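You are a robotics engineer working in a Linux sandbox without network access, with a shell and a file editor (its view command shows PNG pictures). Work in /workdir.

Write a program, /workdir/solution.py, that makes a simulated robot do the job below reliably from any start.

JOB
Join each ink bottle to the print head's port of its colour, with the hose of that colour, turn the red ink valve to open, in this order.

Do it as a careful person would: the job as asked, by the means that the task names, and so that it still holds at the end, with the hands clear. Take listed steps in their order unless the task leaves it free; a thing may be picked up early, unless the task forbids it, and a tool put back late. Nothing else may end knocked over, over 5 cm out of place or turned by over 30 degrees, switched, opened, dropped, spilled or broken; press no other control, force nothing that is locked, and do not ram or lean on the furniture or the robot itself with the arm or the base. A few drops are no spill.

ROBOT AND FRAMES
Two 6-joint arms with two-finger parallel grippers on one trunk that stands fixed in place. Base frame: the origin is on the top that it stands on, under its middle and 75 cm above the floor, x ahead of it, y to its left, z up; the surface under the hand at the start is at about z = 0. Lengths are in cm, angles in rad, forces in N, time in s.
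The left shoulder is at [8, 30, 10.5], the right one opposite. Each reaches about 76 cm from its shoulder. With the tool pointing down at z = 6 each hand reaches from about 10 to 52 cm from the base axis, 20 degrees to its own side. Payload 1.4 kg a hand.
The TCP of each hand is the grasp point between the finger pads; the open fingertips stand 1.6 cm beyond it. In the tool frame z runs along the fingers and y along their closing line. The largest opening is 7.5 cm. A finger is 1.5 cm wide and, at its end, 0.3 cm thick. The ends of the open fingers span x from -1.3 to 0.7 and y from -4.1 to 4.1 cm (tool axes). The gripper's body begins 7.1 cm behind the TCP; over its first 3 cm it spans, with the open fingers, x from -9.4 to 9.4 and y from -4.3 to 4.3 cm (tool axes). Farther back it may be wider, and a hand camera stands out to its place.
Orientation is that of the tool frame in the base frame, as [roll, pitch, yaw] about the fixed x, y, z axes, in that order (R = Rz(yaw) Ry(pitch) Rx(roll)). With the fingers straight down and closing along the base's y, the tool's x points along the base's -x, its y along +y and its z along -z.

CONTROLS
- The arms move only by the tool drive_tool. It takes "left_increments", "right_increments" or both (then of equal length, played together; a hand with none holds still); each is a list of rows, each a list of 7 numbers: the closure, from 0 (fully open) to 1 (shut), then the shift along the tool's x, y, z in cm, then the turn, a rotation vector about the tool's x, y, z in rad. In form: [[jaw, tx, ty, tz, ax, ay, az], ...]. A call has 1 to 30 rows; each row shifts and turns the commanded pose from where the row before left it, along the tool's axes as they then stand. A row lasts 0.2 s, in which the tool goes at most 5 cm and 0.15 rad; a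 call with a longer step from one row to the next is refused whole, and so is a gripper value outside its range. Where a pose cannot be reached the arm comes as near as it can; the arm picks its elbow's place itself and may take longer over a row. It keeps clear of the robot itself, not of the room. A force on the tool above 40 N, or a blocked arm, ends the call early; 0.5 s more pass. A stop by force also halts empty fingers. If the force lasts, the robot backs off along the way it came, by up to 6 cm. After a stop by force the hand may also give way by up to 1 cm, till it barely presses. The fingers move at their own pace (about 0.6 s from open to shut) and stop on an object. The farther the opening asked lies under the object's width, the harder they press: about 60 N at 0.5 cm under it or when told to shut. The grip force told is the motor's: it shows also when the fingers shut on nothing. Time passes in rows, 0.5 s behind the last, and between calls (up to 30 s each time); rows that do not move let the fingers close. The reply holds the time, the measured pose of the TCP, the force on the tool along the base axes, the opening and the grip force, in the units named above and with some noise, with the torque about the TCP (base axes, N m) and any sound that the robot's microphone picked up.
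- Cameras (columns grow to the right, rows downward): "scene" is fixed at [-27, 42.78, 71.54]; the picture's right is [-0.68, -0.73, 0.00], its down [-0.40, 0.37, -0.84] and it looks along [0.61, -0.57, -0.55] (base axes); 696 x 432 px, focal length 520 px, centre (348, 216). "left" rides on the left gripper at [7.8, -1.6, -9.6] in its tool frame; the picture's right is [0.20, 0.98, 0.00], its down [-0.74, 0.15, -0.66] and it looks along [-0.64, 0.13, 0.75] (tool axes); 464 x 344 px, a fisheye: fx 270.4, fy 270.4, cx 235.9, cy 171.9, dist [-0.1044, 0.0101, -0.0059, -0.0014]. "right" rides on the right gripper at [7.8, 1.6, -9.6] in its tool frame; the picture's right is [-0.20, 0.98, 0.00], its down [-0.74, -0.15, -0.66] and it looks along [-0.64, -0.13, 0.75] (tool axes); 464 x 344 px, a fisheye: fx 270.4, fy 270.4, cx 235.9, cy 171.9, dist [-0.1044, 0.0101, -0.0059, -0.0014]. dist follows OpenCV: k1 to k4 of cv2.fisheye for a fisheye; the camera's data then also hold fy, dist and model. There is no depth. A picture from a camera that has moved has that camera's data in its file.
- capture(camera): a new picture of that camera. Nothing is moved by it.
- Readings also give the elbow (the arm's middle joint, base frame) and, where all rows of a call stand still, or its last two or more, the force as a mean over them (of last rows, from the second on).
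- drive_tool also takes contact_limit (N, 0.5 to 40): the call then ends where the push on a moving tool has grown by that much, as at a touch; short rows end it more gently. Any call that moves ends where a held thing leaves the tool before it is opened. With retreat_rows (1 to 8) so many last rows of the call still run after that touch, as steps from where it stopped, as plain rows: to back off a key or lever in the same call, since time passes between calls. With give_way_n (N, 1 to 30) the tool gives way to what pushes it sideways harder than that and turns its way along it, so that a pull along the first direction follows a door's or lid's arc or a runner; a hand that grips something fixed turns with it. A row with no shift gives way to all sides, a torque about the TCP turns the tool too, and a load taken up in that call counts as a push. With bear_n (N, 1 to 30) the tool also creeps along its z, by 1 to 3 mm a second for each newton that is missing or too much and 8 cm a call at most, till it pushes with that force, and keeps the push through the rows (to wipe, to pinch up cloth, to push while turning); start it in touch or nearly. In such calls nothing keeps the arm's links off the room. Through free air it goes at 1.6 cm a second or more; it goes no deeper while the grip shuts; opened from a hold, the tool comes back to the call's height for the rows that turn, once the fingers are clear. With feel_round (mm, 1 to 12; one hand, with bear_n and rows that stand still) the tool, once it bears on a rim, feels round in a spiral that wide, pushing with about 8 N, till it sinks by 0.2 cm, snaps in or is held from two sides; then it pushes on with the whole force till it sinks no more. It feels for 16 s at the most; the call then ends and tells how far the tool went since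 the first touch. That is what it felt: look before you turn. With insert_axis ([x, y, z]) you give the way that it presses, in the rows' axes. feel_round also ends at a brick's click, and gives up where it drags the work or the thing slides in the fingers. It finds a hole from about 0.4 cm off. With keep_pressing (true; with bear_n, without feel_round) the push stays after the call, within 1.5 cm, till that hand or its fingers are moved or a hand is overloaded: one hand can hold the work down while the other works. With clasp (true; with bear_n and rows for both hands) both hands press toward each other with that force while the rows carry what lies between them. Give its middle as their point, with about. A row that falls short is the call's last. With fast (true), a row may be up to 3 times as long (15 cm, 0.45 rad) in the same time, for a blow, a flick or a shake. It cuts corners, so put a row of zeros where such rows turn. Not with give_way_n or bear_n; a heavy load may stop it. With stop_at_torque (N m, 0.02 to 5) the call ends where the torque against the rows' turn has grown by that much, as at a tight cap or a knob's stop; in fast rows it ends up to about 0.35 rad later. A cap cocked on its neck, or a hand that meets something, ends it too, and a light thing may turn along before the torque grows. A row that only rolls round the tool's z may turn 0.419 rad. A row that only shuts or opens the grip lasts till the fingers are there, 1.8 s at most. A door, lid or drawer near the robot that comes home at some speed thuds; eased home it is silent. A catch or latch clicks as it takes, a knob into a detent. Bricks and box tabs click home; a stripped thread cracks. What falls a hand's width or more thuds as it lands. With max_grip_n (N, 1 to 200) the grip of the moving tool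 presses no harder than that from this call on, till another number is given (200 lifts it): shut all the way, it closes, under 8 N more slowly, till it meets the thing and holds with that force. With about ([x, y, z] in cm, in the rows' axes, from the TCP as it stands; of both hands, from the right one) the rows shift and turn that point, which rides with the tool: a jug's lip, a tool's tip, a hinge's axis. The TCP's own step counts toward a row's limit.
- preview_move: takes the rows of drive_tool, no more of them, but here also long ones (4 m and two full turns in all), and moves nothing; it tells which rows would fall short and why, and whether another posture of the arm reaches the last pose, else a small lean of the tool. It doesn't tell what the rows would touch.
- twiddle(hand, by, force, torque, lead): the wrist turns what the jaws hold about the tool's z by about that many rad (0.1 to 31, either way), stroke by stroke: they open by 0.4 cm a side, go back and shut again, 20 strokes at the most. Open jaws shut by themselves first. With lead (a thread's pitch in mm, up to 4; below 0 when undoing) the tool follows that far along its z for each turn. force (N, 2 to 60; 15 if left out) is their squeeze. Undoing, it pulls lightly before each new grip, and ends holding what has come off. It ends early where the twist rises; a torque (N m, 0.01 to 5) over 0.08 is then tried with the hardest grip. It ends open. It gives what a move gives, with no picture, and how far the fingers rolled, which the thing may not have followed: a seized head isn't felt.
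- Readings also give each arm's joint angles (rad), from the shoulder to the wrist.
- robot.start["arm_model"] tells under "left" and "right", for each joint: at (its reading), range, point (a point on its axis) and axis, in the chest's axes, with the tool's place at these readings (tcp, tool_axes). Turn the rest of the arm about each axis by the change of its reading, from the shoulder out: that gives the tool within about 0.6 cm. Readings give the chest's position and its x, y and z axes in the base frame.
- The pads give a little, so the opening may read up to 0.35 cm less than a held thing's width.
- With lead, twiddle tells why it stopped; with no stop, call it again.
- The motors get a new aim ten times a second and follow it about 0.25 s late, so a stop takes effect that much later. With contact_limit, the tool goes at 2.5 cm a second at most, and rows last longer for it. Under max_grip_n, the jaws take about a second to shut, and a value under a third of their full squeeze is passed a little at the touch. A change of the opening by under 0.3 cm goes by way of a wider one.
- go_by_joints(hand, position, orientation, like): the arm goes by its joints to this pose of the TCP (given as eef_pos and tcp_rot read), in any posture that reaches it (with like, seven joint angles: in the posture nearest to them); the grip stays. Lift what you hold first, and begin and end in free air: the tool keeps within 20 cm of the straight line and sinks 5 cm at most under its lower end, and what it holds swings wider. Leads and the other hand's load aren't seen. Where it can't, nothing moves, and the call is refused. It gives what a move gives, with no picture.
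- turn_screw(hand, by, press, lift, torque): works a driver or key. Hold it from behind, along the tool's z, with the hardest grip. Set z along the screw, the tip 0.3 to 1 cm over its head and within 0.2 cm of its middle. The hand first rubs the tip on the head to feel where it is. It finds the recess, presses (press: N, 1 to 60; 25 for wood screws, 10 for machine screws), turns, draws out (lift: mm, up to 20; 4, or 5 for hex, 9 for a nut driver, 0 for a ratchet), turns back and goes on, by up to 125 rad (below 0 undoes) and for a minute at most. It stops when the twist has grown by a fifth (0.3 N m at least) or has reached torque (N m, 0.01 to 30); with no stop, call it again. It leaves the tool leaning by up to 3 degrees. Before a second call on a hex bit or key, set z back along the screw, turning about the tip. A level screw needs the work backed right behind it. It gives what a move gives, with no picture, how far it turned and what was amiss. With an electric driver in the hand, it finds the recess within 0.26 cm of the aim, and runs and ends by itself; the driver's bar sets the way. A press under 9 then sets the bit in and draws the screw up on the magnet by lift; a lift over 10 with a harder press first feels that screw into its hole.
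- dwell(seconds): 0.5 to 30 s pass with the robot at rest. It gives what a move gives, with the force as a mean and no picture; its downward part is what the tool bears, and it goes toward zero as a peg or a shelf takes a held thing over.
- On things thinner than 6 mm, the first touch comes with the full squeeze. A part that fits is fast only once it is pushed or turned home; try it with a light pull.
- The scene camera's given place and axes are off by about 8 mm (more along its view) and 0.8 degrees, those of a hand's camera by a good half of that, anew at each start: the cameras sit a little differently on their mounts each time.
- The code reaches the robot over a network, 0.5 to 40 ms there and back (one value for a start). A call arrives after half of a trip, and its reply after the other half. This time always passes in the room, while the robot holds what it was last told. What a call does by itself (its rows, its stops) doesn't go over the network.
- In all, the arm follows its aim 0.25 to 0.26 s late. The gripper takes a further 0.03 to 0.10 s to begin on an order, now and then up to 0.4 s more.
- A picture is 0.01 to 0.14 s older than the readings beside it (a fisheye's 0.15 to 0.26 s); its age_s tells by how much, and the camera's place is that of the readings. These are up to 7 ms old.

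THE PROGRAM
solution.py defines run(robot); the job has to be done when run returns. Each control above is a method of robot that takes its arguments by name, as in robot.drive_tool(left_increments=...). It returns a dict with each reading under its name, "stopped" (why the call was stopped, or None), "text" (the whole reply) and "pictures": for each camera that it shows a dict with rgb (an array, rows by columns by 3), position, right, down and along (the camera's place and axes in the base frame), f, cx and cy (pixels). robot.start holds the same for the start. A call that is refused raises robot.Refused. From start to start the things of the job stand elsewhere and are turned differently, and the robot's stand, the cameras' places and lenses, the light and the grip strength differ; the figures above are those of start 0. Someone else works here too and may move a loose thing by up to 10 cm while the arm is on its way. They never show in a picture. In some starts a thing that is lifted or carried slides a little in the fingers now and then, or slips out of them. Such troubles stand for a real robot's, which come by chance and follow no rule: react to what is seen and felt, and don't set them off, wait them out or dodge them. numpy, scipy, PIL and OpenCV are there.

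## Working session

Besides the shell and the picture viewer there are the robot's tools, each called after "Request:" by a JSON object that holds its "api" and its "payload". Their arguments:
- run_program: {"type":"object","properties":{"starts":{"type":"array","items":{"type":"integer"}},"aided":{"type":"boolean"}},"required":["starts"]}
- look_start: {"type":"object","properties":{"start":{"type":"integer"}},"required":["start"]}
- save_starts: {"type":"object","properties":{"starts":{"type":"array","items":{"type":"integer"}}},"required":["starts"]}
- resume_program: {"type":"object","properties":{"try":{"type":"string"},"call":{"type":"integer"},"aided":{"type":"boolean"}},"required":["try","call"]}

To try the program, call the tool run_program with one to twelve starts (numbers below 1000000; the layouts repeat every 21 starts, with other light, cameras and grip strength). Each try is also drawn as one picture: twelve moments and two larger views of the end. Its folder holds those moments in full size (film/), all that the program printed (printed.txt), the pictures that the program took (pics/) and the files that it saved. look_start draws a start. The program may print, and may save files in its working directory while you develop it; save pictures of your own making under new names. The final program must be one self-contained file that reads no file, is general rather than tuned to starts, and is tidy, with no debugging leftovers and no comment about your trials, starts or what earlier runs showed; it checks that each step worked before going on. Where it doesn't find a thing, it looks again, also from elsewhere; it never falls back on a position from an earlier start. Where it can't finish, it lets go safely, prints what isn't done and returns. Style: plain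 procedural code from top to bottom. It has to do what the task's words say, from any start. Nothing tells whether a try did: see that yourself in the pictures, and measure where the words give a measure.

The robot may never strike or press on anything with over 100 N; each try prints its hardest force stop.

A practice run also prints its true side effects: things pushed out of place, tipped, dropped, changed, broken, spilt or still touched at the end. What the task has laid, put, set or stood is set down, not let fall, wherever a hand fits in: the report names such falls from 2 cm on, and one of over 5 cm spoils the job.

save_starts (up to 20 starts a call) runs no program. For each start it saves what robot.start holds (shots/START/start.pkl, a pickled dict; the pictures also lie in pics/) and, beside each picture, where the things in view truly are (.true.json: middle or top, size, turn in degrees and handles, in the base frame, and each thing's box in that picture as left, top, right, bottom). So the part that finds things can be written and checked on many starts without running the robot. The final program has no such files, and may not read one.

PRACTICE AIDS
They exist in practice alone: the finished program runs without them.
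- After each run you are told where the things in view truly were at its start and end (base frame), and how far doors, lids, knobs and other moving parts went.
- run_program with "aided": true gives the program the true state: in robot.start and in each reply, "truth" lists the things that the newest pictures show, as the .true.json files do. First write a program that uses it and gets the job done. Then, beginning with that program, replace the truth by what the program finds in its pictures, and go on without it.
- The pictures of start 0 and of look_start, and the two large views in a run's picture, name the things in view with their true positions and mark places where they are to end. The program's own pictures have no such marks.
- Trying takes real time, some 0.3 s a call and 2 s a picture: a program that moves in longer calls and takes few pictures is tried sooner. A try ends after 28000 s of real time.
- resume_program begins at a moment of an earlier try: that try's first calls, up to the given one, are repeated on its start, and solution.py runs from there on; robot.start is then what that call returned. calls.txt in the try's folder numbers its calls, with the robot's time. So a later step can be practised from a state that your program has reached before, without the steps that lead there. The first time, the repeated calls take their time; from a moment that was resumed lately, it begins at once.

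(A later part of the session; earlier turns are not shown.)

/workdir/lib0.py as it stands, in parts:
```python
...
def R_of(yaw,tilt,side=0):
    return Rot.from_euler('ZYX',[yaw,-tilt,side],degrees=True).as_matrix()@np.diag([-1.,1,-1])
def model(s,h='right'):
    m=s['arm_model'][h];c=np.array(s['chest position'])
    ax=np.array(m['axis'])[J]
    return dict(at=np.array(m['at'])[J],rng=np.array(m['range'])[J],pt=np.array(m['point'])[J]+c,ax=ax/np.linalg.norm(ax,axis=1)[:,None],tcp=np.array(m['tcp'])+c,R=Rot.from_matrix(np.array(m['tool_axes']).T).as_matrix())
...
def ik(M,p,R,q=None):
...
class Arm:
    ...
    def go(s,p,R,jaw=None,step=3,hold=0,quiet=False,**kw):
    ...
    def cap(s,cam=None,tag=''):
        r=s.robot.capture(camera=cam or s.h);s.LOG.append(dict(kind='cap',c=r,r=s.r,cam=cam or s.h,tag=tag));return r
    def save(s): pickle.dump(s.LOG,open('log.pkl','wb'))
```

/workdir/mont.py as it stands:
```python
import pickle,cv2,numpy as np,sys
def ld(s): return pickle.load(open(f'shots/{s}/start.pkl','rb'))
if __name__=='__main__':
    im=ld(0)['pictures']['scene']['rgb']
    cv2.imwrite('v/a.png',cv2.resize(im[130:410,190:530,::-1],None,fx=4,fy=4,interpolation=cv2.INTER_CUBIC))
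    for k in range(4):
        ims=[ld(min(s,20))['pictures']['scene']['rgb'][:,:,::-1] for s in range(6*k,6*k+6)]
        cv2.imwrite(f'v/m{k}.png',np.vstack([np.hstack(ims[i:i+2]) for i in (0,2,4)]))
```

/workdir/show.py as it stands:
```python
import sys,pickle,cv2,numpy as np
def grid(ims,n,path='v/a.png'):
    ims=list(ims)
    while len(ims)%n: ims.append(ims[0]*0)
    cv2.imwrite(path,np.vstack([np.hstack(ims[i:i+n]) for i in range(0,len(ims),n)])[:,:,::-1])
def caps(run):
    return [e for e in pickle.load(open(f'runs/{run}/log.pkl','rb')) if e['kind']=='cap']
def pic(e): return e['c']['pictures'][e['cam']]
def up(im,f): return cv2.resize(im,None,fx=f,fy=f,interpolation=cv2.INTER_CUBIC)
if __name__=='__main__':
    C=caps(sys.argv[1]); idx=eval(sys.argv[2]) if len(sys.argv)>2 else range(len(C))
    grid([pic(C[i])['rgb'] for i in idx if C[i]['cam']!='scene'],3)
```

Request:
{"api": "run_program", "payload": {"starts": [0], "aided": true}}

```text
start 0: the program ran to its end; ended at 25 s after 29 calls; force stops 0; side effects: ink black hose rack is still touched; picture: runs/005_start0/film.png
truly, at the start (base frame, cm): yellow ink hose middle [22.1, -16.4, 0.3]; yellow hose plug middle [25.5, 11.1, 0.6], turned 173.0 degrees; yellow hose plug middle [19.0, -43.9, 0.6], turned -6.0 degrees; grey ink hose middle [15.9, -20.2, 0.3]; grey hose plug middle [18.9, 7.3, 0.6], turned 173.0 degrees; grey hose plug middle [13.0, -47.8, 0.6], turned -5.0 degrees; blue ink hose middle [34.1, -28.9, 0.4]; blue hose plug middle [28.3, -1.9, 0.6], turned 4.0 degrees; blue hose plug middle [40.1, -55.9, 0.6], turned -173.0 degrees; black ink hose middle [32.4, -28.9, 0.3]; black hose plug middle [34.9, -1.7, 0.6], turned 2.0 degrees; black hose plug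 middle [32.9, -56.0, 0.6], turned -167.0 degrees; pink ink hose middle [42.8, -29.4, 0.3]; pink hose plug middle [39.9, -1.9, 0.6], turned -174.0 degrees; pink hose plug middle [46.0, -56.9, 0.6], turned 9.0 degrees; red ink valve middle [42.7, 10.5, 4.6], turned to 0.0 degrees (shut 0.0, open 90.0)
truly, at the end (base frame, cm): yellow ink hose middle [22.1, -16.4, 0.3]; yellow hose plug middle [25.5, 11.1, 0.6], turned 173.0 degrees; grey ink hose middle [15.9, -20.2, 0.3]; grey hose plug middle [18.9, 7.3, 0.6], turned 173.0 degrees; grey hose plug middle [13.0, -47.8, 0.6], turned -5.0 degrees; blue ink hose middle [34.2, -28.8, 0.4]; blue hose plug middle [28.2, -1.9, 0.6], turned 9.0 degrees; black ink hose middle [32.4, -21.6, 0.6]; black hose plug middle [40.3, -0.2, 3.5], turned -39.0 degrees; black hose plug middle [32.3, -49.0, 0.7], turned -179.0 degrees; pink ink hose middle [42.8, -29.4, 0.3]; pink hose plug middle [39.9, -1.9, 0.6], turned -174.0 degrees; pink hose plug middle [46.0, -56.9, 0.6], turned 9.0 degrees; red ink valve middle [42.7, 10.5, 4.6], turned to 0.0 degrees (shut 0.0, open 90.0); long divider middle [32.0, 30.9, 2.8], turned 0.0 degrees; short divider middle [32.0, 27.3, 2.8], turned 0.0 degrees
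truly, parts that move: red ink valve turns from 0 (shut) to 90 (open) degrees: 0 at the start, 0 to 0 on the way, 0 at the end
go [ 27. -22.  13.] err [-0.38 -0.19 -0.08] [ 0.4   0.66 -0.1 ] dq [-0.52 -0.41  0.5   0.37 -0.64 -0.28] [-2.0, -1.0, -0.3] 0.0  []
go [34.93 -2.73  9.4 ] err [ 0.12 -0.36  0.15] [ 0.01 -0.35 -1.05] dq [-0.4  -0.76  0.65 -0.33  0.4   0.52] [-2.3, -2.4, -0.7] 3.0  []
go [34.93 -2.73  3.9 ] err [ 0.32 -0.1   0.67] [ 0.18 -0.57 -1.02] dq [-0.28 -0.52 -0.76  0.55  0.4   0.63] [1.5, 0.5, 1.1] 3.0  []
go [34.93 -2.73  2.9 ] err [ 0.28 -0.12  0.64] [ 0.13 -0.57 -1.02] dq [-0.28 -0.66 -0.54  0.58  0.4   0.63] [0.0, -0.4, 0.9] 3.0  []
go [34.93 -2.73  2.4 ] err [ 0.29 -0.07  0.62] [ 0.18 -0.57 -1.02] dq [-0.28 -0.59 -0.68  0.48  0.4   0.63] [0.6, 0.3, 0.2] 3.0  []
go [34.93 -2.73  2.  ] err [ 0.24 -0.12  0.61] [ 0.13 -0.57 -1.02] dq [-0.17 -0.63 -0.43  0.45  0.4   0.63] [0.0, -0.1, 1.0] 3.0  []
go [34.93 -2.73  1.7 ] err [ 0.29 -0.08  0.64] [ 0.18 -0.56 -0.9 ] dq [-0.17 -0.56 -0.55  0.44  0.4   0.63] [-0.4, 0.2, 1.6] 3.0  []
go [34.93 -2.73  1.4 ] err [ 0.23 -0.1   0.66] [ 0.13 -0.57 -0.9 ] dq [-0.17 -0.78 -0.43  0.54  0.4   0.63] [-0.7, -0.5, 3.3] 3.0  []
go [34.93 -2.73  1.1 ] err [ 0.23 -0.11  0.94] [ 0.13 -0.57 -0.9 ] dq [-0.17 -0.89 -0.82  1.1   0.4   0.63] [0.6, -0.9, 4.4] 3.0  []
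go [34.93 -2.73  0.8 ] err [ 0.24 -0.11  1.23] [ 0.18 -0.56 -0.9 ] dq [-0.28 -1.12 -1.21  1.72  0.4   0.63] [0.3, 0.0, 4.9] 3.0  []
go [34.93 -2.73  0.5 ] err [ 0.23 -0.09  1.51] [ 0.18 -0.56 -0.9 ] dq [-0.17 -1.36 -1.58  2.33  0.4   0.63] [0.9, 0.5, 7.9] 3.0  []
go [34.93 -2.73  1.1 ] err [ 0.22 -0.1   0.95] [ 0.18 -0.56 -0.9 ] dq [-0.17 -0.89 -0.82  1.1   0.4   0.63] [0.3, -0.6, 4.6] 3.0  []
go [34.93 -2.73  1.1 ] err [0.26 0.02 0.96] [ 0.42 -0.56 -0.5 ] dq [-0.17 -0.89 -0.82  0.99  0.11  0.23] [0.1, -0.6, 2.3] 1.17  []
go [34.93 -2.73  6.4 ] err [-0.04 -0.33 -0.79] [-0.95  1.03 -0.43] dq [-0.28  1.04  0.31  0.05  0.11  0.18] [-0.2, -0.9, -1.3] 1.17  []
go [38.  -1.   6.5] err [ 0.   -0.17  0.24] [0.3  0.   0.08] dq [-0.3  -0.43  0.2   0.12 -0.23 -0.24] [-1.0, 0.0, -0.2] 1.17  []
go [41.   0.6  5. ] err [-0.68 -0.14  0.48] [-0.09  0.4   0.06] dq [ 0.45 -1.21  0.81  0.84 -0.05  0.39] [-5.2, -2.9, -0.4] 1.13  []
go [41.   0.6  5. ] err [-1.99  0.11  1.45] [-0.9   1.57  0.98] dq [ 1.57 -1.83 -0.02  3.71 -0.33  0.63] [-10.1, -3.6, 2.4] 1.13  []
go [38.   0.6  5. ] err [ 0.06 -0.04 -0.3 ] [-0.43  0.89  0.08] dq [-0.29  0.98 -1.07  0.99 -0.51 -0.18] [2.5, 2.2, 0.3] 1.17  []
```

```bash
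cd /workdir; python3 show.py 005_start0; python3 - <<'E'
from show import *
for e in caps('005_start0'):
    print(e['r']['right_eef_pos'],[(t['centre'],t['yaw'],t['tilt'],t['foot_top_z']) for t in e['c']['truth'] if t['name']=='black hose plug'])
E
```

```text
[26.62, -22.19, 12.92] [([34.9, -1.7, 0.6], 2.0, 90, [-0.1, 1.4]), ([32.9, -56.0, 0.6], -167.0, 90, [-0.1, 1.4])]
[35.05, -3.09, 9.55] [([34.9, -1.7, 0.6], 2.0, 90, [-0.1, 1.4]), ([32.9, -56.0, 0.6], -167.0, 90, [-0.1, 1.4])]
[35.25, -2.83, 4.57] [([34.9, -1.7, 0.6], 2.0, 90, [-0.1, 1.4]), ([32.9, -56.0, 0.6], -167.0, 90, [-0.1, 1.4])]
[35.16, -2.82, 2.01] [([34.9, -1.7, 0.6], 2.0, 90, [-0.1, 1.4]), ([32.9, -56.0, 0.6], -167.0, 90, [-0.1, 1.4])]
[35.19, -2.71, 2.06] [([35.5, -1.6, 0.7], 0.0, 90, [-0.1, 1.4]), ([32.9, -56.0, 0.6], -167.0, 90, [-0.1, 1.4])]
[34.89, -3.06, 5.61] [([35.1, -1.9, 4.1], -18.0, 89, [3.3, 4.8]), ([33.0, -56.2, 0.7], -172.0, 90, [0.0, 1.3])]
[38.0, -1.17, 6.74] [([40.0, -1.9, 5.3], -82.0, 91, [4.5, 6.1]), ([32.4, -51.1, 0.7], -180.0, 90, [-0.2, 1.5])]
[40.32, 0.46, 5.48] [([42.1, 0.0, 4.1], -85.0, 91, [3.3, 4.9]), ([32.4, -49.0, 0.7], -179.0, 90, [-0.2, 1.5])]
[40.32, 0.46, 5.48] [([42.1, 0.0, 4.1], -85.0, 91, [3.3, 4.9])]
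[39.01, 0.71, 6.45] [([40.6, 0.3, 4.9], -140.0, 80, [3.8, 6.0])]
[38.06, 0.56, 4.7] [([40.3, -0.2, 3.5], -39.0, 100, [2.3, 4.6])]
```

View /workdir/v/a.png

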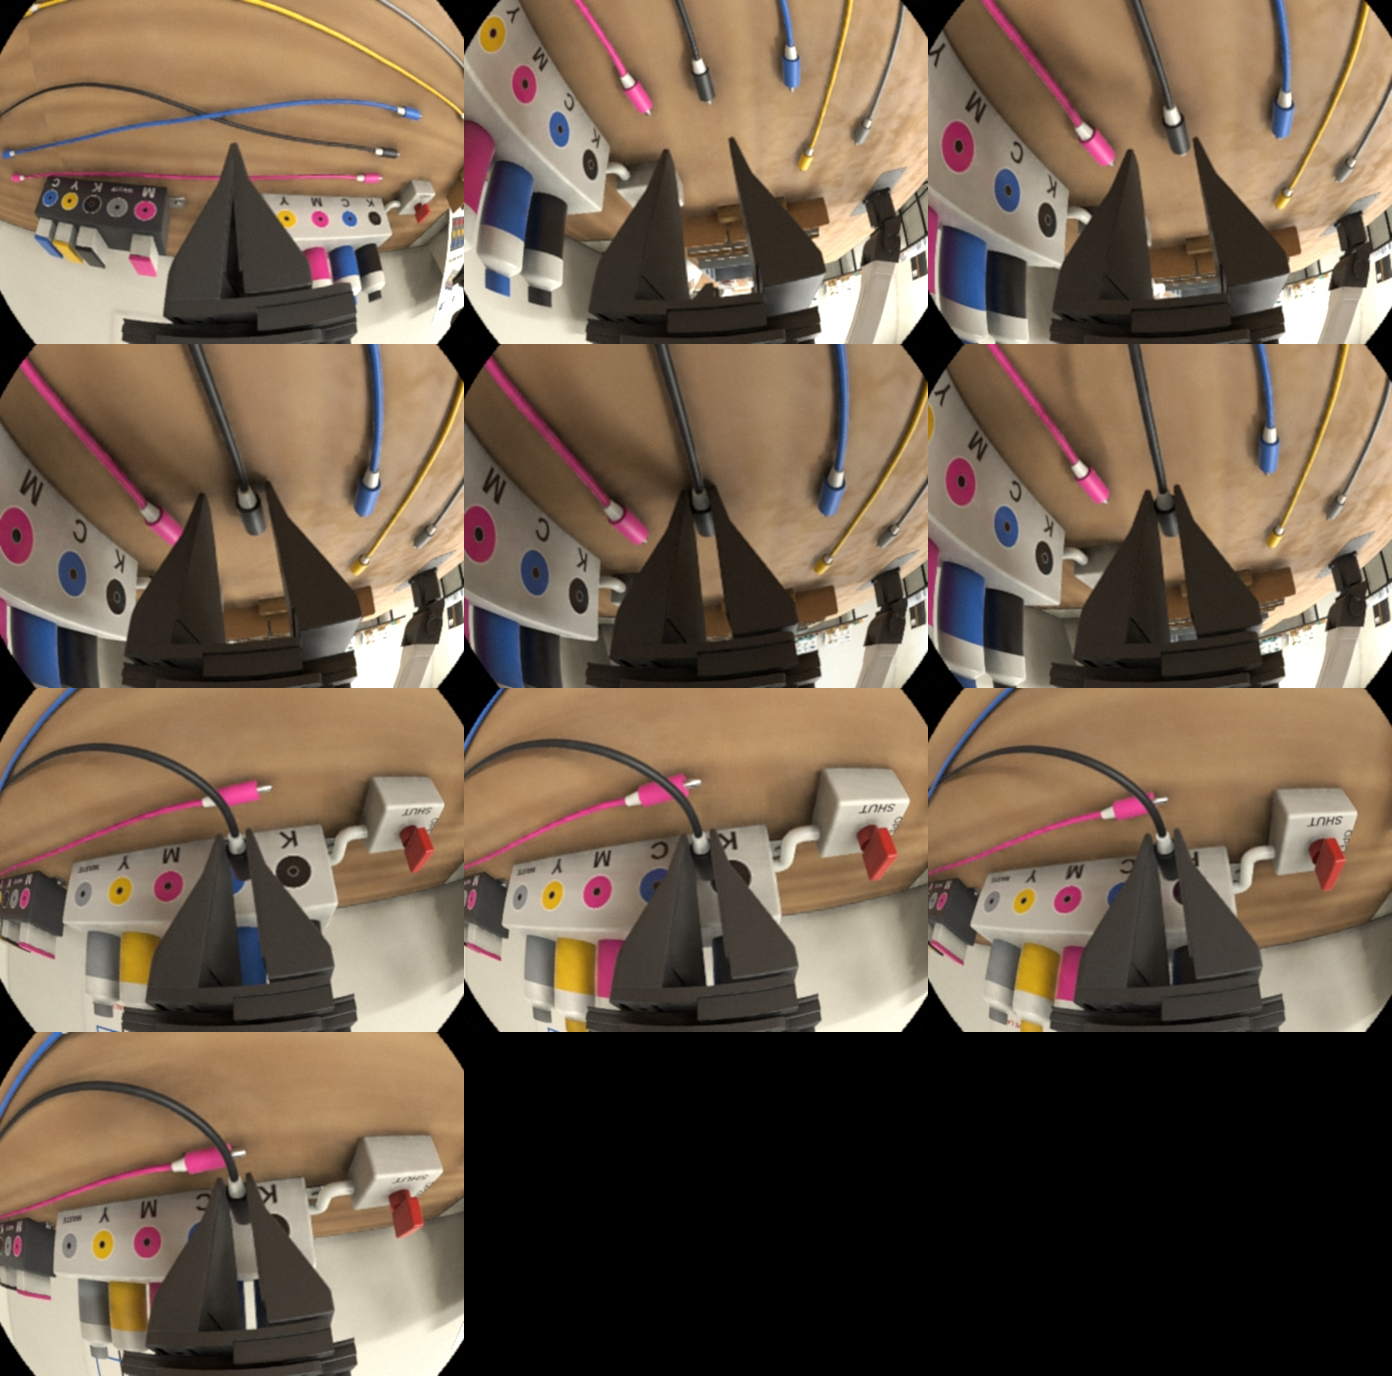

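View /workdir/runs/005_start0/film.png

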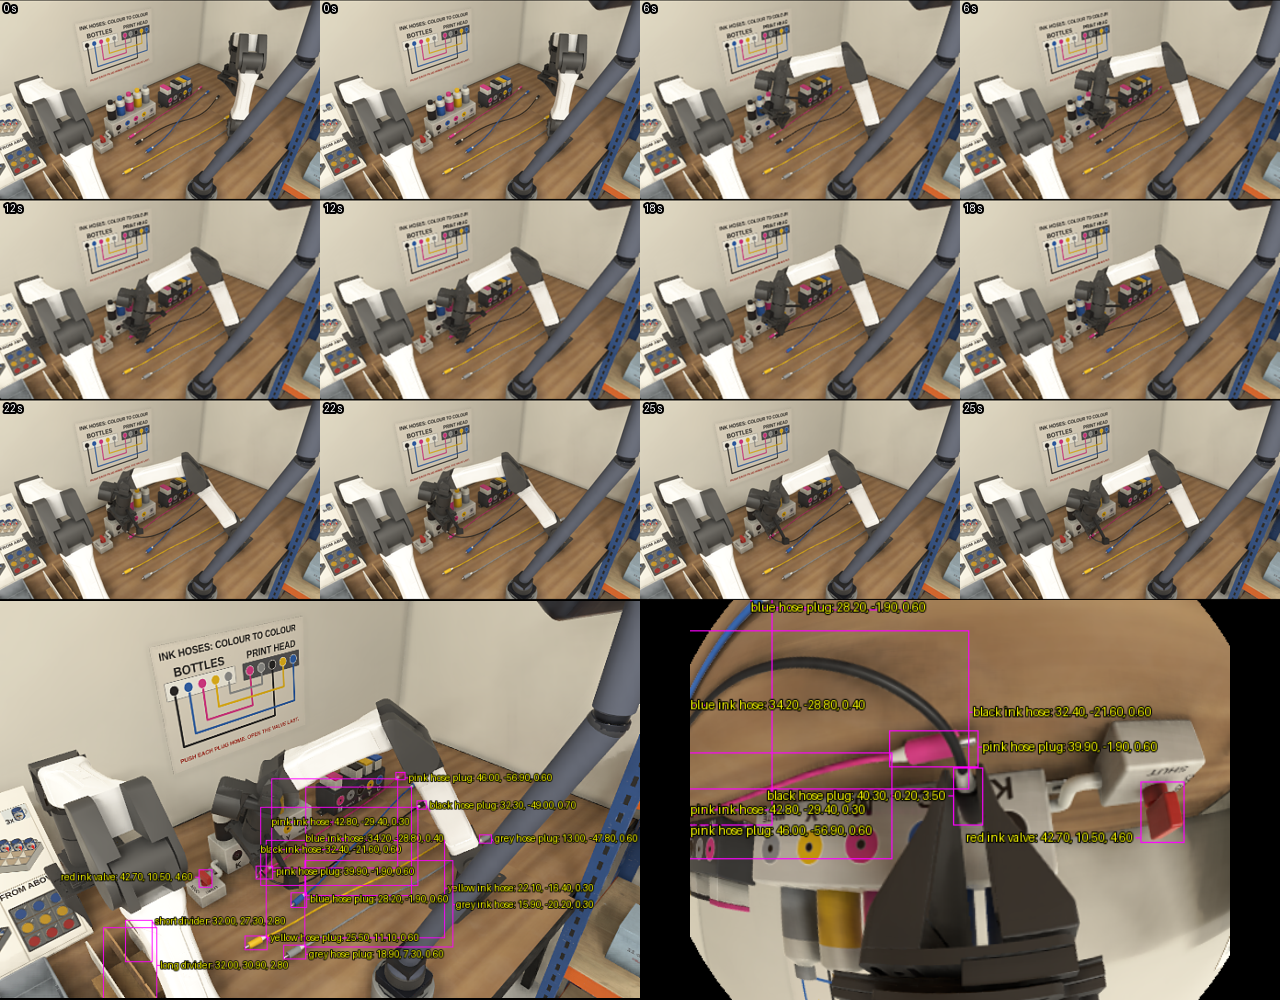

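```bash
cd /workdir; ls runs/005_start0/film; tail -12 runs/005_start0/calls.txt; python3 - <<'E'
from show import *
import glob
f=sorted(glob.glob('runs/005_start0/film/*'))
a=cv2.imread(f[8])[:,:,::-1];print(a.shape)
C=caps('005_start0');b=pic(C[8])['rgb']
import mont
c=mont.ld(9)['pictures']['scene']['rgb'];d=mont.ld(7)['pictures']['scene']['rgb']
s=a.shape[1]/696
a=cv2.resize(a,(696,432))
grid([up(a[130:310,180:360],3.5),up(b[130:310,180:360],3.5),up(mont.ld(12)['pictures']['scene']['rgb'][60:240,280:460],3.5),up(cv2.resize(cv2.imread(f[4])[:,:,::-1],(696,432))[150:330,200:380],3.5)],2)
E
```

```text
00_0s.png
01_0s.png
02_6s.png
03_6s.png
04_12s.png
05_12s.png
06_18s.png
07_18s.png
08_22s.png
09_22s.png
10_25s.png
11_25s.png
18 16.5 s capture
19 17.6 s drive_tool
20 17.7 s capture
21 21.2 s drive_tool
22 21.2 s capture
23 22.4 s drive_tool
24 22.4 s capture
25 22.4 s capture
26 23.5 s drive_tool
27 23.5 s capture
28 24.9 s drive_tool
29 24.9 s capture
(400, 640, 3)
```

View /workdir/v/a.png

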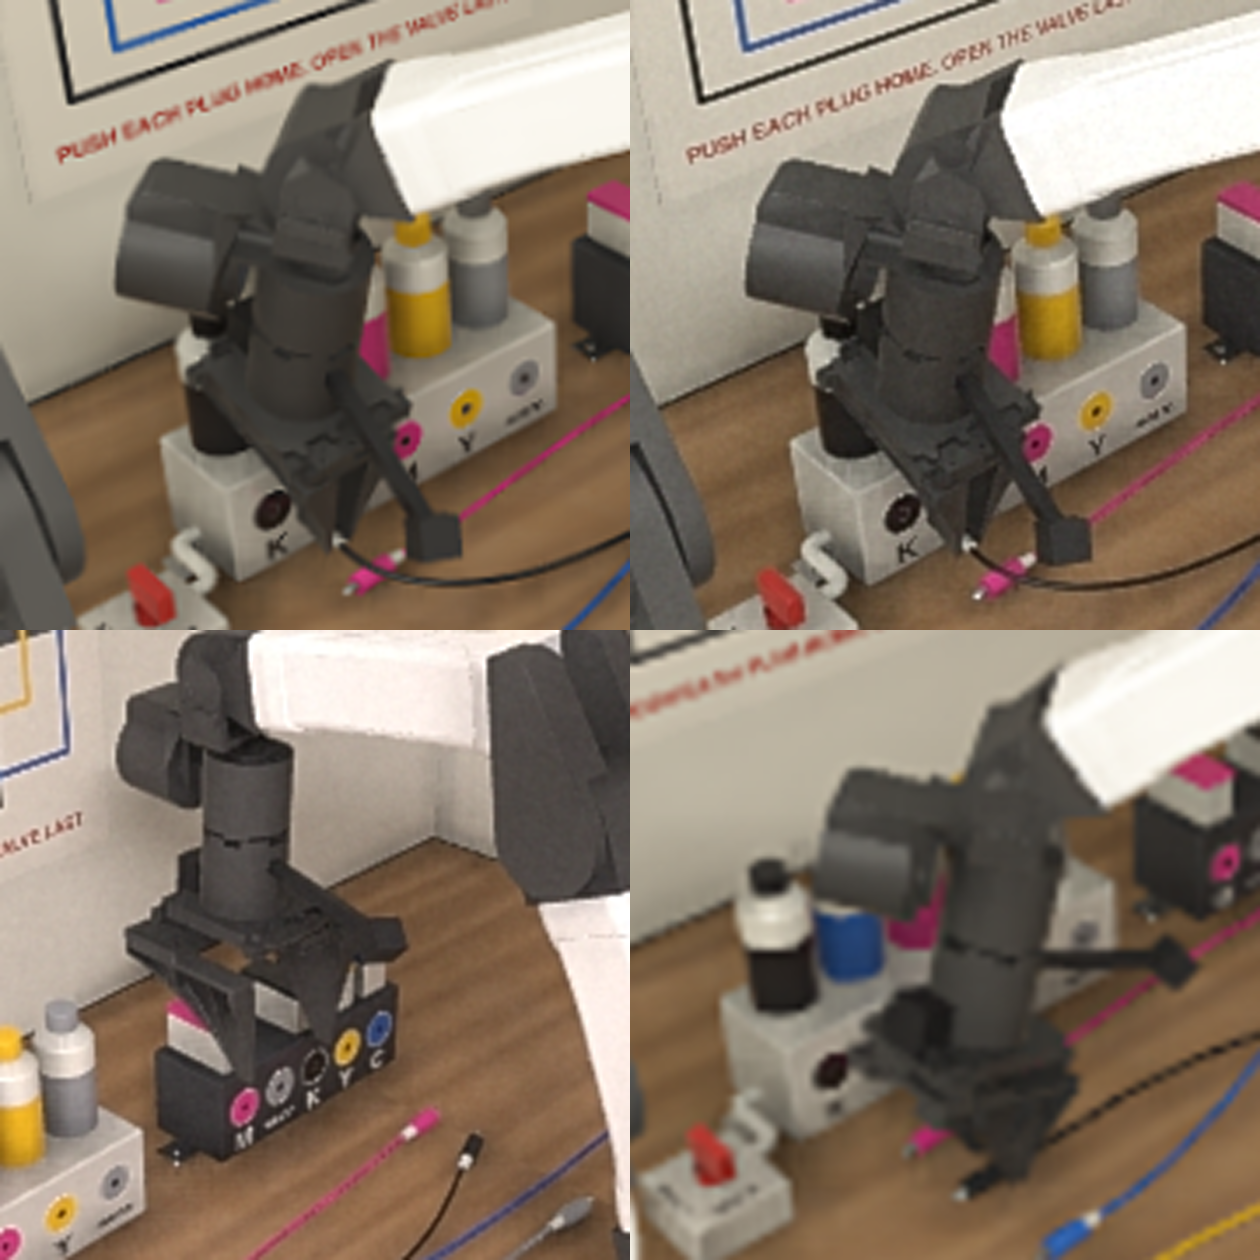

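```bash
cd /workdir; python3 - <<'E'
from lib0 import *
import mont,json
M=model(mont.ld(0))
for tilt in (20,35):
  for yaw,ys in ((90,range(20,-12,-4)),(-90,range(-24,-64,-4)),(0,range(8,-56,-8))):
    print('tilt',tilt,'yaw',yaw,' x=8..46')
    for y in ys:
        print('%4d'%y,'   '.join(''.join('#' if ik(M,np.array([x,y,z]),R_of(yaw,tilt))[1]<.05 else '.' for x in range(8,48,2)) for z in (1.5,7,14)))
E
cat > solution.py <<'E'
import sys; sys.path.insert(0,'/workdir')
from lib0 import *
def run(robot):
    A=Arm(robot);cap=A.cap
    def v(p,yaw,tilt,side=0,jaw=1,tag=''):
        if A.go(p,R_of(yaw,tilt,side),jaw,hold=2,quiet=True): cap(tag=tag)
    v([24,-48,14],-20,10,jaw=0);v([26,-48,9],-60,30,jaw=.6);v([30,-38,6],-85,35);v([28,-36,14],-20,10);v([27,-24,14],0,10);v([26,-10,14],10,10);v([28,-14,8],60,35);v([33,-6,6],90,35)
    v([28,-10,7],90,35);v([30,0,10],0,35);v([38,0,5],0,35);v([38,-9,5],0,35);v([38,-18,5],0,35);v([38,-9,5],0,35);v([33,-24,8],0,35)
    v([38,-32,5],0,35);v([38,-39,5],0,35);v([38,-46,5],0,35);v([38,-39,5],0,35);v([33,-24,8],0,35);v([33,-24,8],0,35,20);v([33,-24,8],0,35);v([33,-24,8],0,35,-20);v([33,-24,8],0,35)
    v([33,-24,8],0,10);v([33,-24,8],0,35);v([30,-24,20],0,20);v([33,-24,8],0,35);v([33,-24,4],0,35);v([33,-24,8],0,35)
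    A.save()
E
```

```text
tilt 20 yaw 90  x=8..46
  20 ###########.........   #########...........   ....................
  16 ##############......   #############.......   ########............
  12 #################...   ###############.....   ############........
   8 ###################.   #################...   ##############......
   4 ####################   ###################.   ################....
   0 ####################   ####################   ##################..
  -4 ####################   ####################   ###################.
  -8 ####################   ####################   ###################.
tilt 20 yaw -90  x=8..46
 -24 ........############   ........############   ...........####.....
 -28 ...#################   ....################   .........#########..
 -32 .###################   ..##################   .......############.
 -36 ####################   ####################   ...#################
 -40 ####################   ####################   ####################
 -44 ####################   ####################   ####################
 -48 ####################   ####################   ####################
 -52 ####################   ####################   ###################.
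 -56 ####################   ####################   ###################.
 -60 ####################   ####################   ##################..
tilt 20 yaw 0  x=8..46
   8 ###################.   #################...   #############.......
   0 ####################   ####################   ##################..
  -8 ####################   ####################   ####################
 -16 ####################   ####################   .###################
 -24 ####################   ####################   ...#################
 -32 .###################   .###################   ...#################
 -40 ####################   ####################   ..##################
 -48 ####################   ####################   ####################
tilt 35 yaw 90  x=8..46
  20 ################....   ###############.....   ############........
  16 ##################..   #################...   ###############.....
  12 ####################   ###################.   #################...
   8 ####################   ####################   ##################..
   4 ####################   ####################   ####################
   0 ####################   ####################   ####################
  -4 ####################   ####################   ####################
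  -8 ####################   ####################   ####################
tilt 35 yaw -90  x=8..46
 -24 ..............######   ..............######   ....................
 -28 .........###########   .........###########   ....................
 -32 ....################   ....################   ..........########..
 -36 .###################   ..##################   ......##############
 -40 ####################   ####################   ####################
 -44 ####################   ####################   ####################
 -48 ####################   ####################   ####################
 -52 ####################   ####################   ####################
 -56 ####################   ####################   ####################
 -60 ####################   ####################   ####################
tilt 35 yaw 0  x=8..46
   8 ####################   ####################   .#################..
   0 ####################   ####################   ####################
  -8 ####################   ####################   ####################
 -16 ####################   ####################   ..##################
 -24 .###################   ..##################   ....################
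 -32 ...#################   ...#################   ...#################
 -40 ####################   ####################   ...#################
 -48 ####################   ####################   .###################
```

Request:
{"api": "run_program", "payload": {"starts": [0,1,4,6], "aided": true}}

```text
start 0: the program ran to its end; ended at 56 s after 60 calls; force stops 0; side effects: none; picture: runs/006_start0/film.png
truly, at the start (base frame, cm): yellow ink hose middle [22.1, -16.4, 0.3]; yellow hose plug middle [25.5, 11.1, 0.6], turned 173.0 degrees; yellow hose plug middle [19.0, -43.9, 0.6], turned -6.0 degrees; grey ink hose middle [15.9, -20.2, 0.3]; grey hose plug middle [18.9, 7.3, 0.6], turned 173.0 degrees; grey hose plug middle [13.0, -47.8, 0.6], turned -5.0 degrees; blue ink hose middle [34.1, -28.9, 0.4]; blue hose plug middle [28.3, -1.9, 0.6], turned 4.0 degrees; blue hose plug middle [40.1, -55.9, 0.6], turned -173.0 degrees; black ink hose middle [32.4, -28.9, 0.3]; black hose plug middle [34.9, -1.7, 0.6], turned 2.0 degrees; black hose plug middle [32.9, -56.0, 0.6], turned -167.0 degrees; pink ink hose middle [42.8, -29.4, 0.3]; pink hose plug middle [39.9, -1.9, 0.6], turned -174.0 degrees; pink hose plug middle [46.0, -56.9, 0.6], turned 9.0 degrees; red ink valve middle [42.7, 10.5, 4.6], turned to 0.0 degrees (shut 0.0, open 90.0)
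truly, at the end (base frame, cm): yellow ink hose middle [22.1, -16.4, 0.3]; yellow hose plug middle [25.5, 11.1, 0.6], turned 173.0 degrees; yellow hose plug middle [19.0, -43.9, 0.6], turned -6.0 degrees; grey ink hose middle [15.9, -20.2, 0.3]; grey hose plug middle [18.9, 7.3, 0.6], turned 173.0 degrees; blue ink hose middle [34.1, -28.9, 0.4]; blue hose plug middle [28.3, -1.9, 0.6], turned 4.0 degrees; blue hose plug middle [40.1, -55.9, 0.6], turned -173.0 degrees; black ink hose middle [32.4, -28.9, 0.3]; black hose plug middle [34.9, -1.7, 0.6], turned 2.0 degrees; black hose plug middle [32.9, -56.0, 0.6], turned -167.0 degrees; pink ink hose middle [42.8, -29.4, 0.3]; pink hose plug middle [39.9, -1.9, 0.6], turned -174.0 degrees; pink hose plug middle [46.0, -56.9, 0.6], turned 9.0 degrees; red ink valve middle [42.7, 10.5, 4.6], turned to 0.0 degrees (shut 0.0, open 90.0); long divider middle [32.0, 30.9, 2.8], turned 0.0 degrees
truly, parts that move: red ink valve turns from 0 (shut) to 90 (open) degrees: 0 at the start, 0 to 0 on the way, 0 at the end

start 1: the program ran to its end; ended at 57 s after 60 calls; force stops 0; side effects: none; picture: runs/006_start1/film.png
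truly, at the start (base frame, cm): yellow ink hose middle [16.8, -21.8, 0.3]; yellow hose plug middle [16.1, 5.9, 0.6], turned -179.0 degrees; yellow hose plug middle [17.8, -49.4, 0.6], turned 2.0 degrees; grey ink hose middle [25.8, -30.4, 0.3]; grey hose plug middle [24.4, -2.7, 0.6], turned -178.0 degrees; grey hose plug middle [27.3, -58.0, 0.6], turned 4.0 degrees; blue ink hose middle [20.8, -15.3, 0.3]; blue hose plug middle [20.7, 12.3, 0.6], turned 180.0 degrees; blue hose plug middle [21.0, -43.0, 0.6], turned 1.0 degrees; black ink hose middle [31.1, -18.1, 0.3]; black hose plug middle [31.3, 9.5, 0.6], turned 1.0 degrees; black hose plug middle [30.4, -45.7, 0.6], turned -180.0 degrees; pink ink hose middle [31.6, -19.1, 0.4]; pink hose plug middle [27.2, 8.2, 0.6], turned 11.0 degrees; pink hose plug middle [35.3, -46.5, 0.6], turned -172.0 degrees; red ink valve middle [42.7, 10.5, 4.6], turned to 0.0 degrees (shut 0.0, open 90.0)
truly, at the end (base frame, cm): yellow ink hose middle [16.8, -21.8, 0.3]; yellow hose plug middle [16.1, 5.9, 0.6], turned -179.0 degrees; yellow hose plug middle [17.8, -49.4, 0.6], turned 2.0 degrees; grey ink hose middle [25.8, -30.4, 0.3]; grey hose plug middle [24.4, -2.7, 0.6], turned -178.0 degrees; blue ink hose middle [20.8, -15.3, 0.3]; blue hose plug middle [20.7, 12.3, 0.6], turned 180.0 degrees; blue hose plug middle [21.0, -43.0, 0.6], turned 1.0 degrees; black ink hose middle [31.1, -18.1, 0.3]; black hose plug middle [31.3, 9.5, 0.6], turned 1.0 degrees; black hose plug middle [30.4, -45.7, 0.6], turned -180.0 degrees; pink ink hose middle [31.6, -19.1, 0.4]; pink hose plug middle [27.2, 8.2, 0.6], turned 11.0 degrees; pink hose plug middle [35.3, -46.5, 0.6], turned -172.0 degrees; red ink valve middle [42.7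, 10.5, 4.6], turned to 0.0 degrees (shut 0.0, open 90.0); long divider middle [32.0, 30.9, 2.8], turned 0.0 degrees
truly, parts that move: red ink valve turns from 0 (shut) to 90 (open) degrees: 0 at the start, 0 to 0 on the way, 0 at the end

start 4: the program ran to its end; ended at 57 s after 60 calls; force stops 0; side effects: none; picture: runs/006_start4/film.png
truly, at the start (base frame, cm): yellow ink hose middle [21.4, -16.2, 0.3]; yellow hose plug middle [22.8, 10.7, 0.6], turned -167.0 degrees; yellow hose plug middle [17.4, -43.3, 0.6], turned -1.0 degrees; grey ink hose middle [23.3, -21.8, 0.4]; grey hose plug middle [17.4, 4.7, 0.6], turned -157.0 degrees; grey hose plug middle [22.3, -49.1, 0.6], turned -8.0 degrees; blue ink hose middle [36.1, -30.5, 0.3]; blue hose plug middle [39.7, -3.2, 0.6], turned 178.0 degrees; blue hose plug middle [31.9, -57.8, 0.6], turned -6.0 degrees; black ink hose middle [29.6, -19.6, 0.3]; black hose plug middle [27.9, 8.1, 0.7], turned 161.0 degrees; black hose plug middle [31.3, -47.2, 0.7], turned 9.0 degrees; pink ink hose middle [36.3, -19.9, 0.4]; pink hose plug middle [36.3, 7.5, 0.6], turned -8.0 degrees; pink hose plug middle [41.2, -47.0, 0.6], turned -168.0 degrees; red ink valve middle [42.7, 10.5, 4.6], turned to 0.0 degrees (shut 0.0, open 90.0)
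truly, at the end (base frame, cm): yellow ink hose middle [21.4, -16.2, 0.3]; yellow hose plug middle [22.8, 10.7, 0.6], turned -167.0 degrees; yellow hose plug middle [17.4, -43.3, 0.6], turned -1.0 degrees; grey ink hose middle [23.3, -21.8, 0.4]; grey hose plug middle [17.4, 4.7, 0.6], turned -157.0 degrees; grey hose plug middle [22.3, -49.1, 0.6], turned -8.0 degrees; blue ink hose middle [36.1, -30.5, 0.3]; blue hose plug middle [39.7, -3.2, 0.6], turned 178.0 degrees; blue hose plug middle [31.9, -57.8, 0.6], turned -6.0 degrees; black ink hose middle [29.6, -19.6, 0.3]; black hose plug middle [27.9, 8.1, 0.7], turned 161.0 degrees; black hose plug middle [31.3, -47.2, 0.7], turned 9.0 degrees; pink ink hose middle [36.3, -19.9, 0.4]; pink hose plug middle [36.3, 7.5, 0.6], turned -8.0 degrees; pink hose plug middle [41.2, -47.0, 0.6], turned -168.0 degrees; red ink valve middle [42.7, 10.5, 4.6], turned to 0.0 degrees (shut 0.0, open 90.0)
truly, parts that move: red ink valve turns from 0 (shut) to 90 (open) degrees: 0 at the start, 0 to 0 on the way, 0 at the end

start 6: the program ran to its end; ended at 57 s after 60 calls; force stops 0; side effects: none; picture: runs/006_start6/film.png
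truly, at the start (base frame, cm): yellow ink hose middle [21.9, -14.9, 0.3]; yellow hose plug middle [25.5, 12.5, 0.6], turned 171.0 degrees; yellow hose plug middle [18.6, -42.4, 0.6], turned -7.0 degrees; grey ink hose middle [32.3, -11.7, 0.3]; grey hose plug middle [31.3, 15.9, 0.6], turned -178.0 degrees; grey hose plug middle [33.5, -39.4, 0.6], turned 4.0 degrees; blue ink hose middle [40.5, -31.7, 0.3]; blue hose plug middle [42.5, -4.1, 0.6], turned 176.0 degrees; blue hose plug middle [38.7, -59.3, 0.6], turned -3.0 degrees; black ink hose middle [25.3, -23.4, 0.3]; black hose plug middle [27.8, 4.1, 0.6], turned 167.0 degrees; black hose plug middle [25.1, -51.0, 0.6], turned 1.0 degrees; pink ink hose middle [31.7, -25.9, 0.3]; pink hose plug middle [29.2, 1.7, 0.6], turned -175.0 degrees; pink hose plug middle [34.3, -53.4, 0.6], turned 6.0 degrees; red ink valve middle [42.7, 10.5, 4.6], turned to 0.0 degrees (shut 0.0, open 90.0)
truly, at the end (base frame, cm): yellow ink hose middle [21.9, -14.9, 0.3]; yellow hose plug middle [25.5, 12.5, 0.6], turned 171.0 degrees; yellow hose plug middle [18.6, -42.4, 0.6], turned -7.0 degrees; grey ink hose middle [32.3, -11.7, 0.3]; grey hose plug middle [31.3, 15.9, 0.6], turned -178.0 degrees; grey hose plug middle [33.5, -39.4, 0.6], turned 4.0 degrees; blue ink hose middle [40.5, -31.7, 0.3]; blue hose plug middle [42.5, -4.1, 0.6], turned 176.0 degrees; blue hose plug middle [38.7, -59.3, 0.6], turned -3.0 degrees; black ink hose middle [25.3, -23.4, 0.3]; black hose plug middle [27.8, 4.1, 0.6], turned 167.0 degrees; black hose plug middle [25.1, -51.0, 0.6], turned 1.0 degrees; pink ink hose middle [31.7, -25.9, 0.3]; pink hose plug middle [29.2, 1.7, 0.6], turned -175.0 degrees; pink hose plug middle [34.3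, -53.4, 0.6], turned 6.0 degrees; red ink valve middle [42.7, 10.5, 4.6], turned to 0.0 degrees (shut 0.0, open 90.0)
truly, parts that move: red ink valve turns from 0 (shut) to 90 (open) degrees: 0 at the start, 0 to 0 on the way, 0 at the end
```

```bash
cd /workdir; python3 - <<'E'
from show import *
ims=[]
for s in (0,1,4,6):
    C=caps(f'006_start{s}')
    ims+=[pic(C[i])['rgb'][::-1,::-1] for i in (4,7,14)]
grid(ims,3)
E
```

```text
(no output)
```

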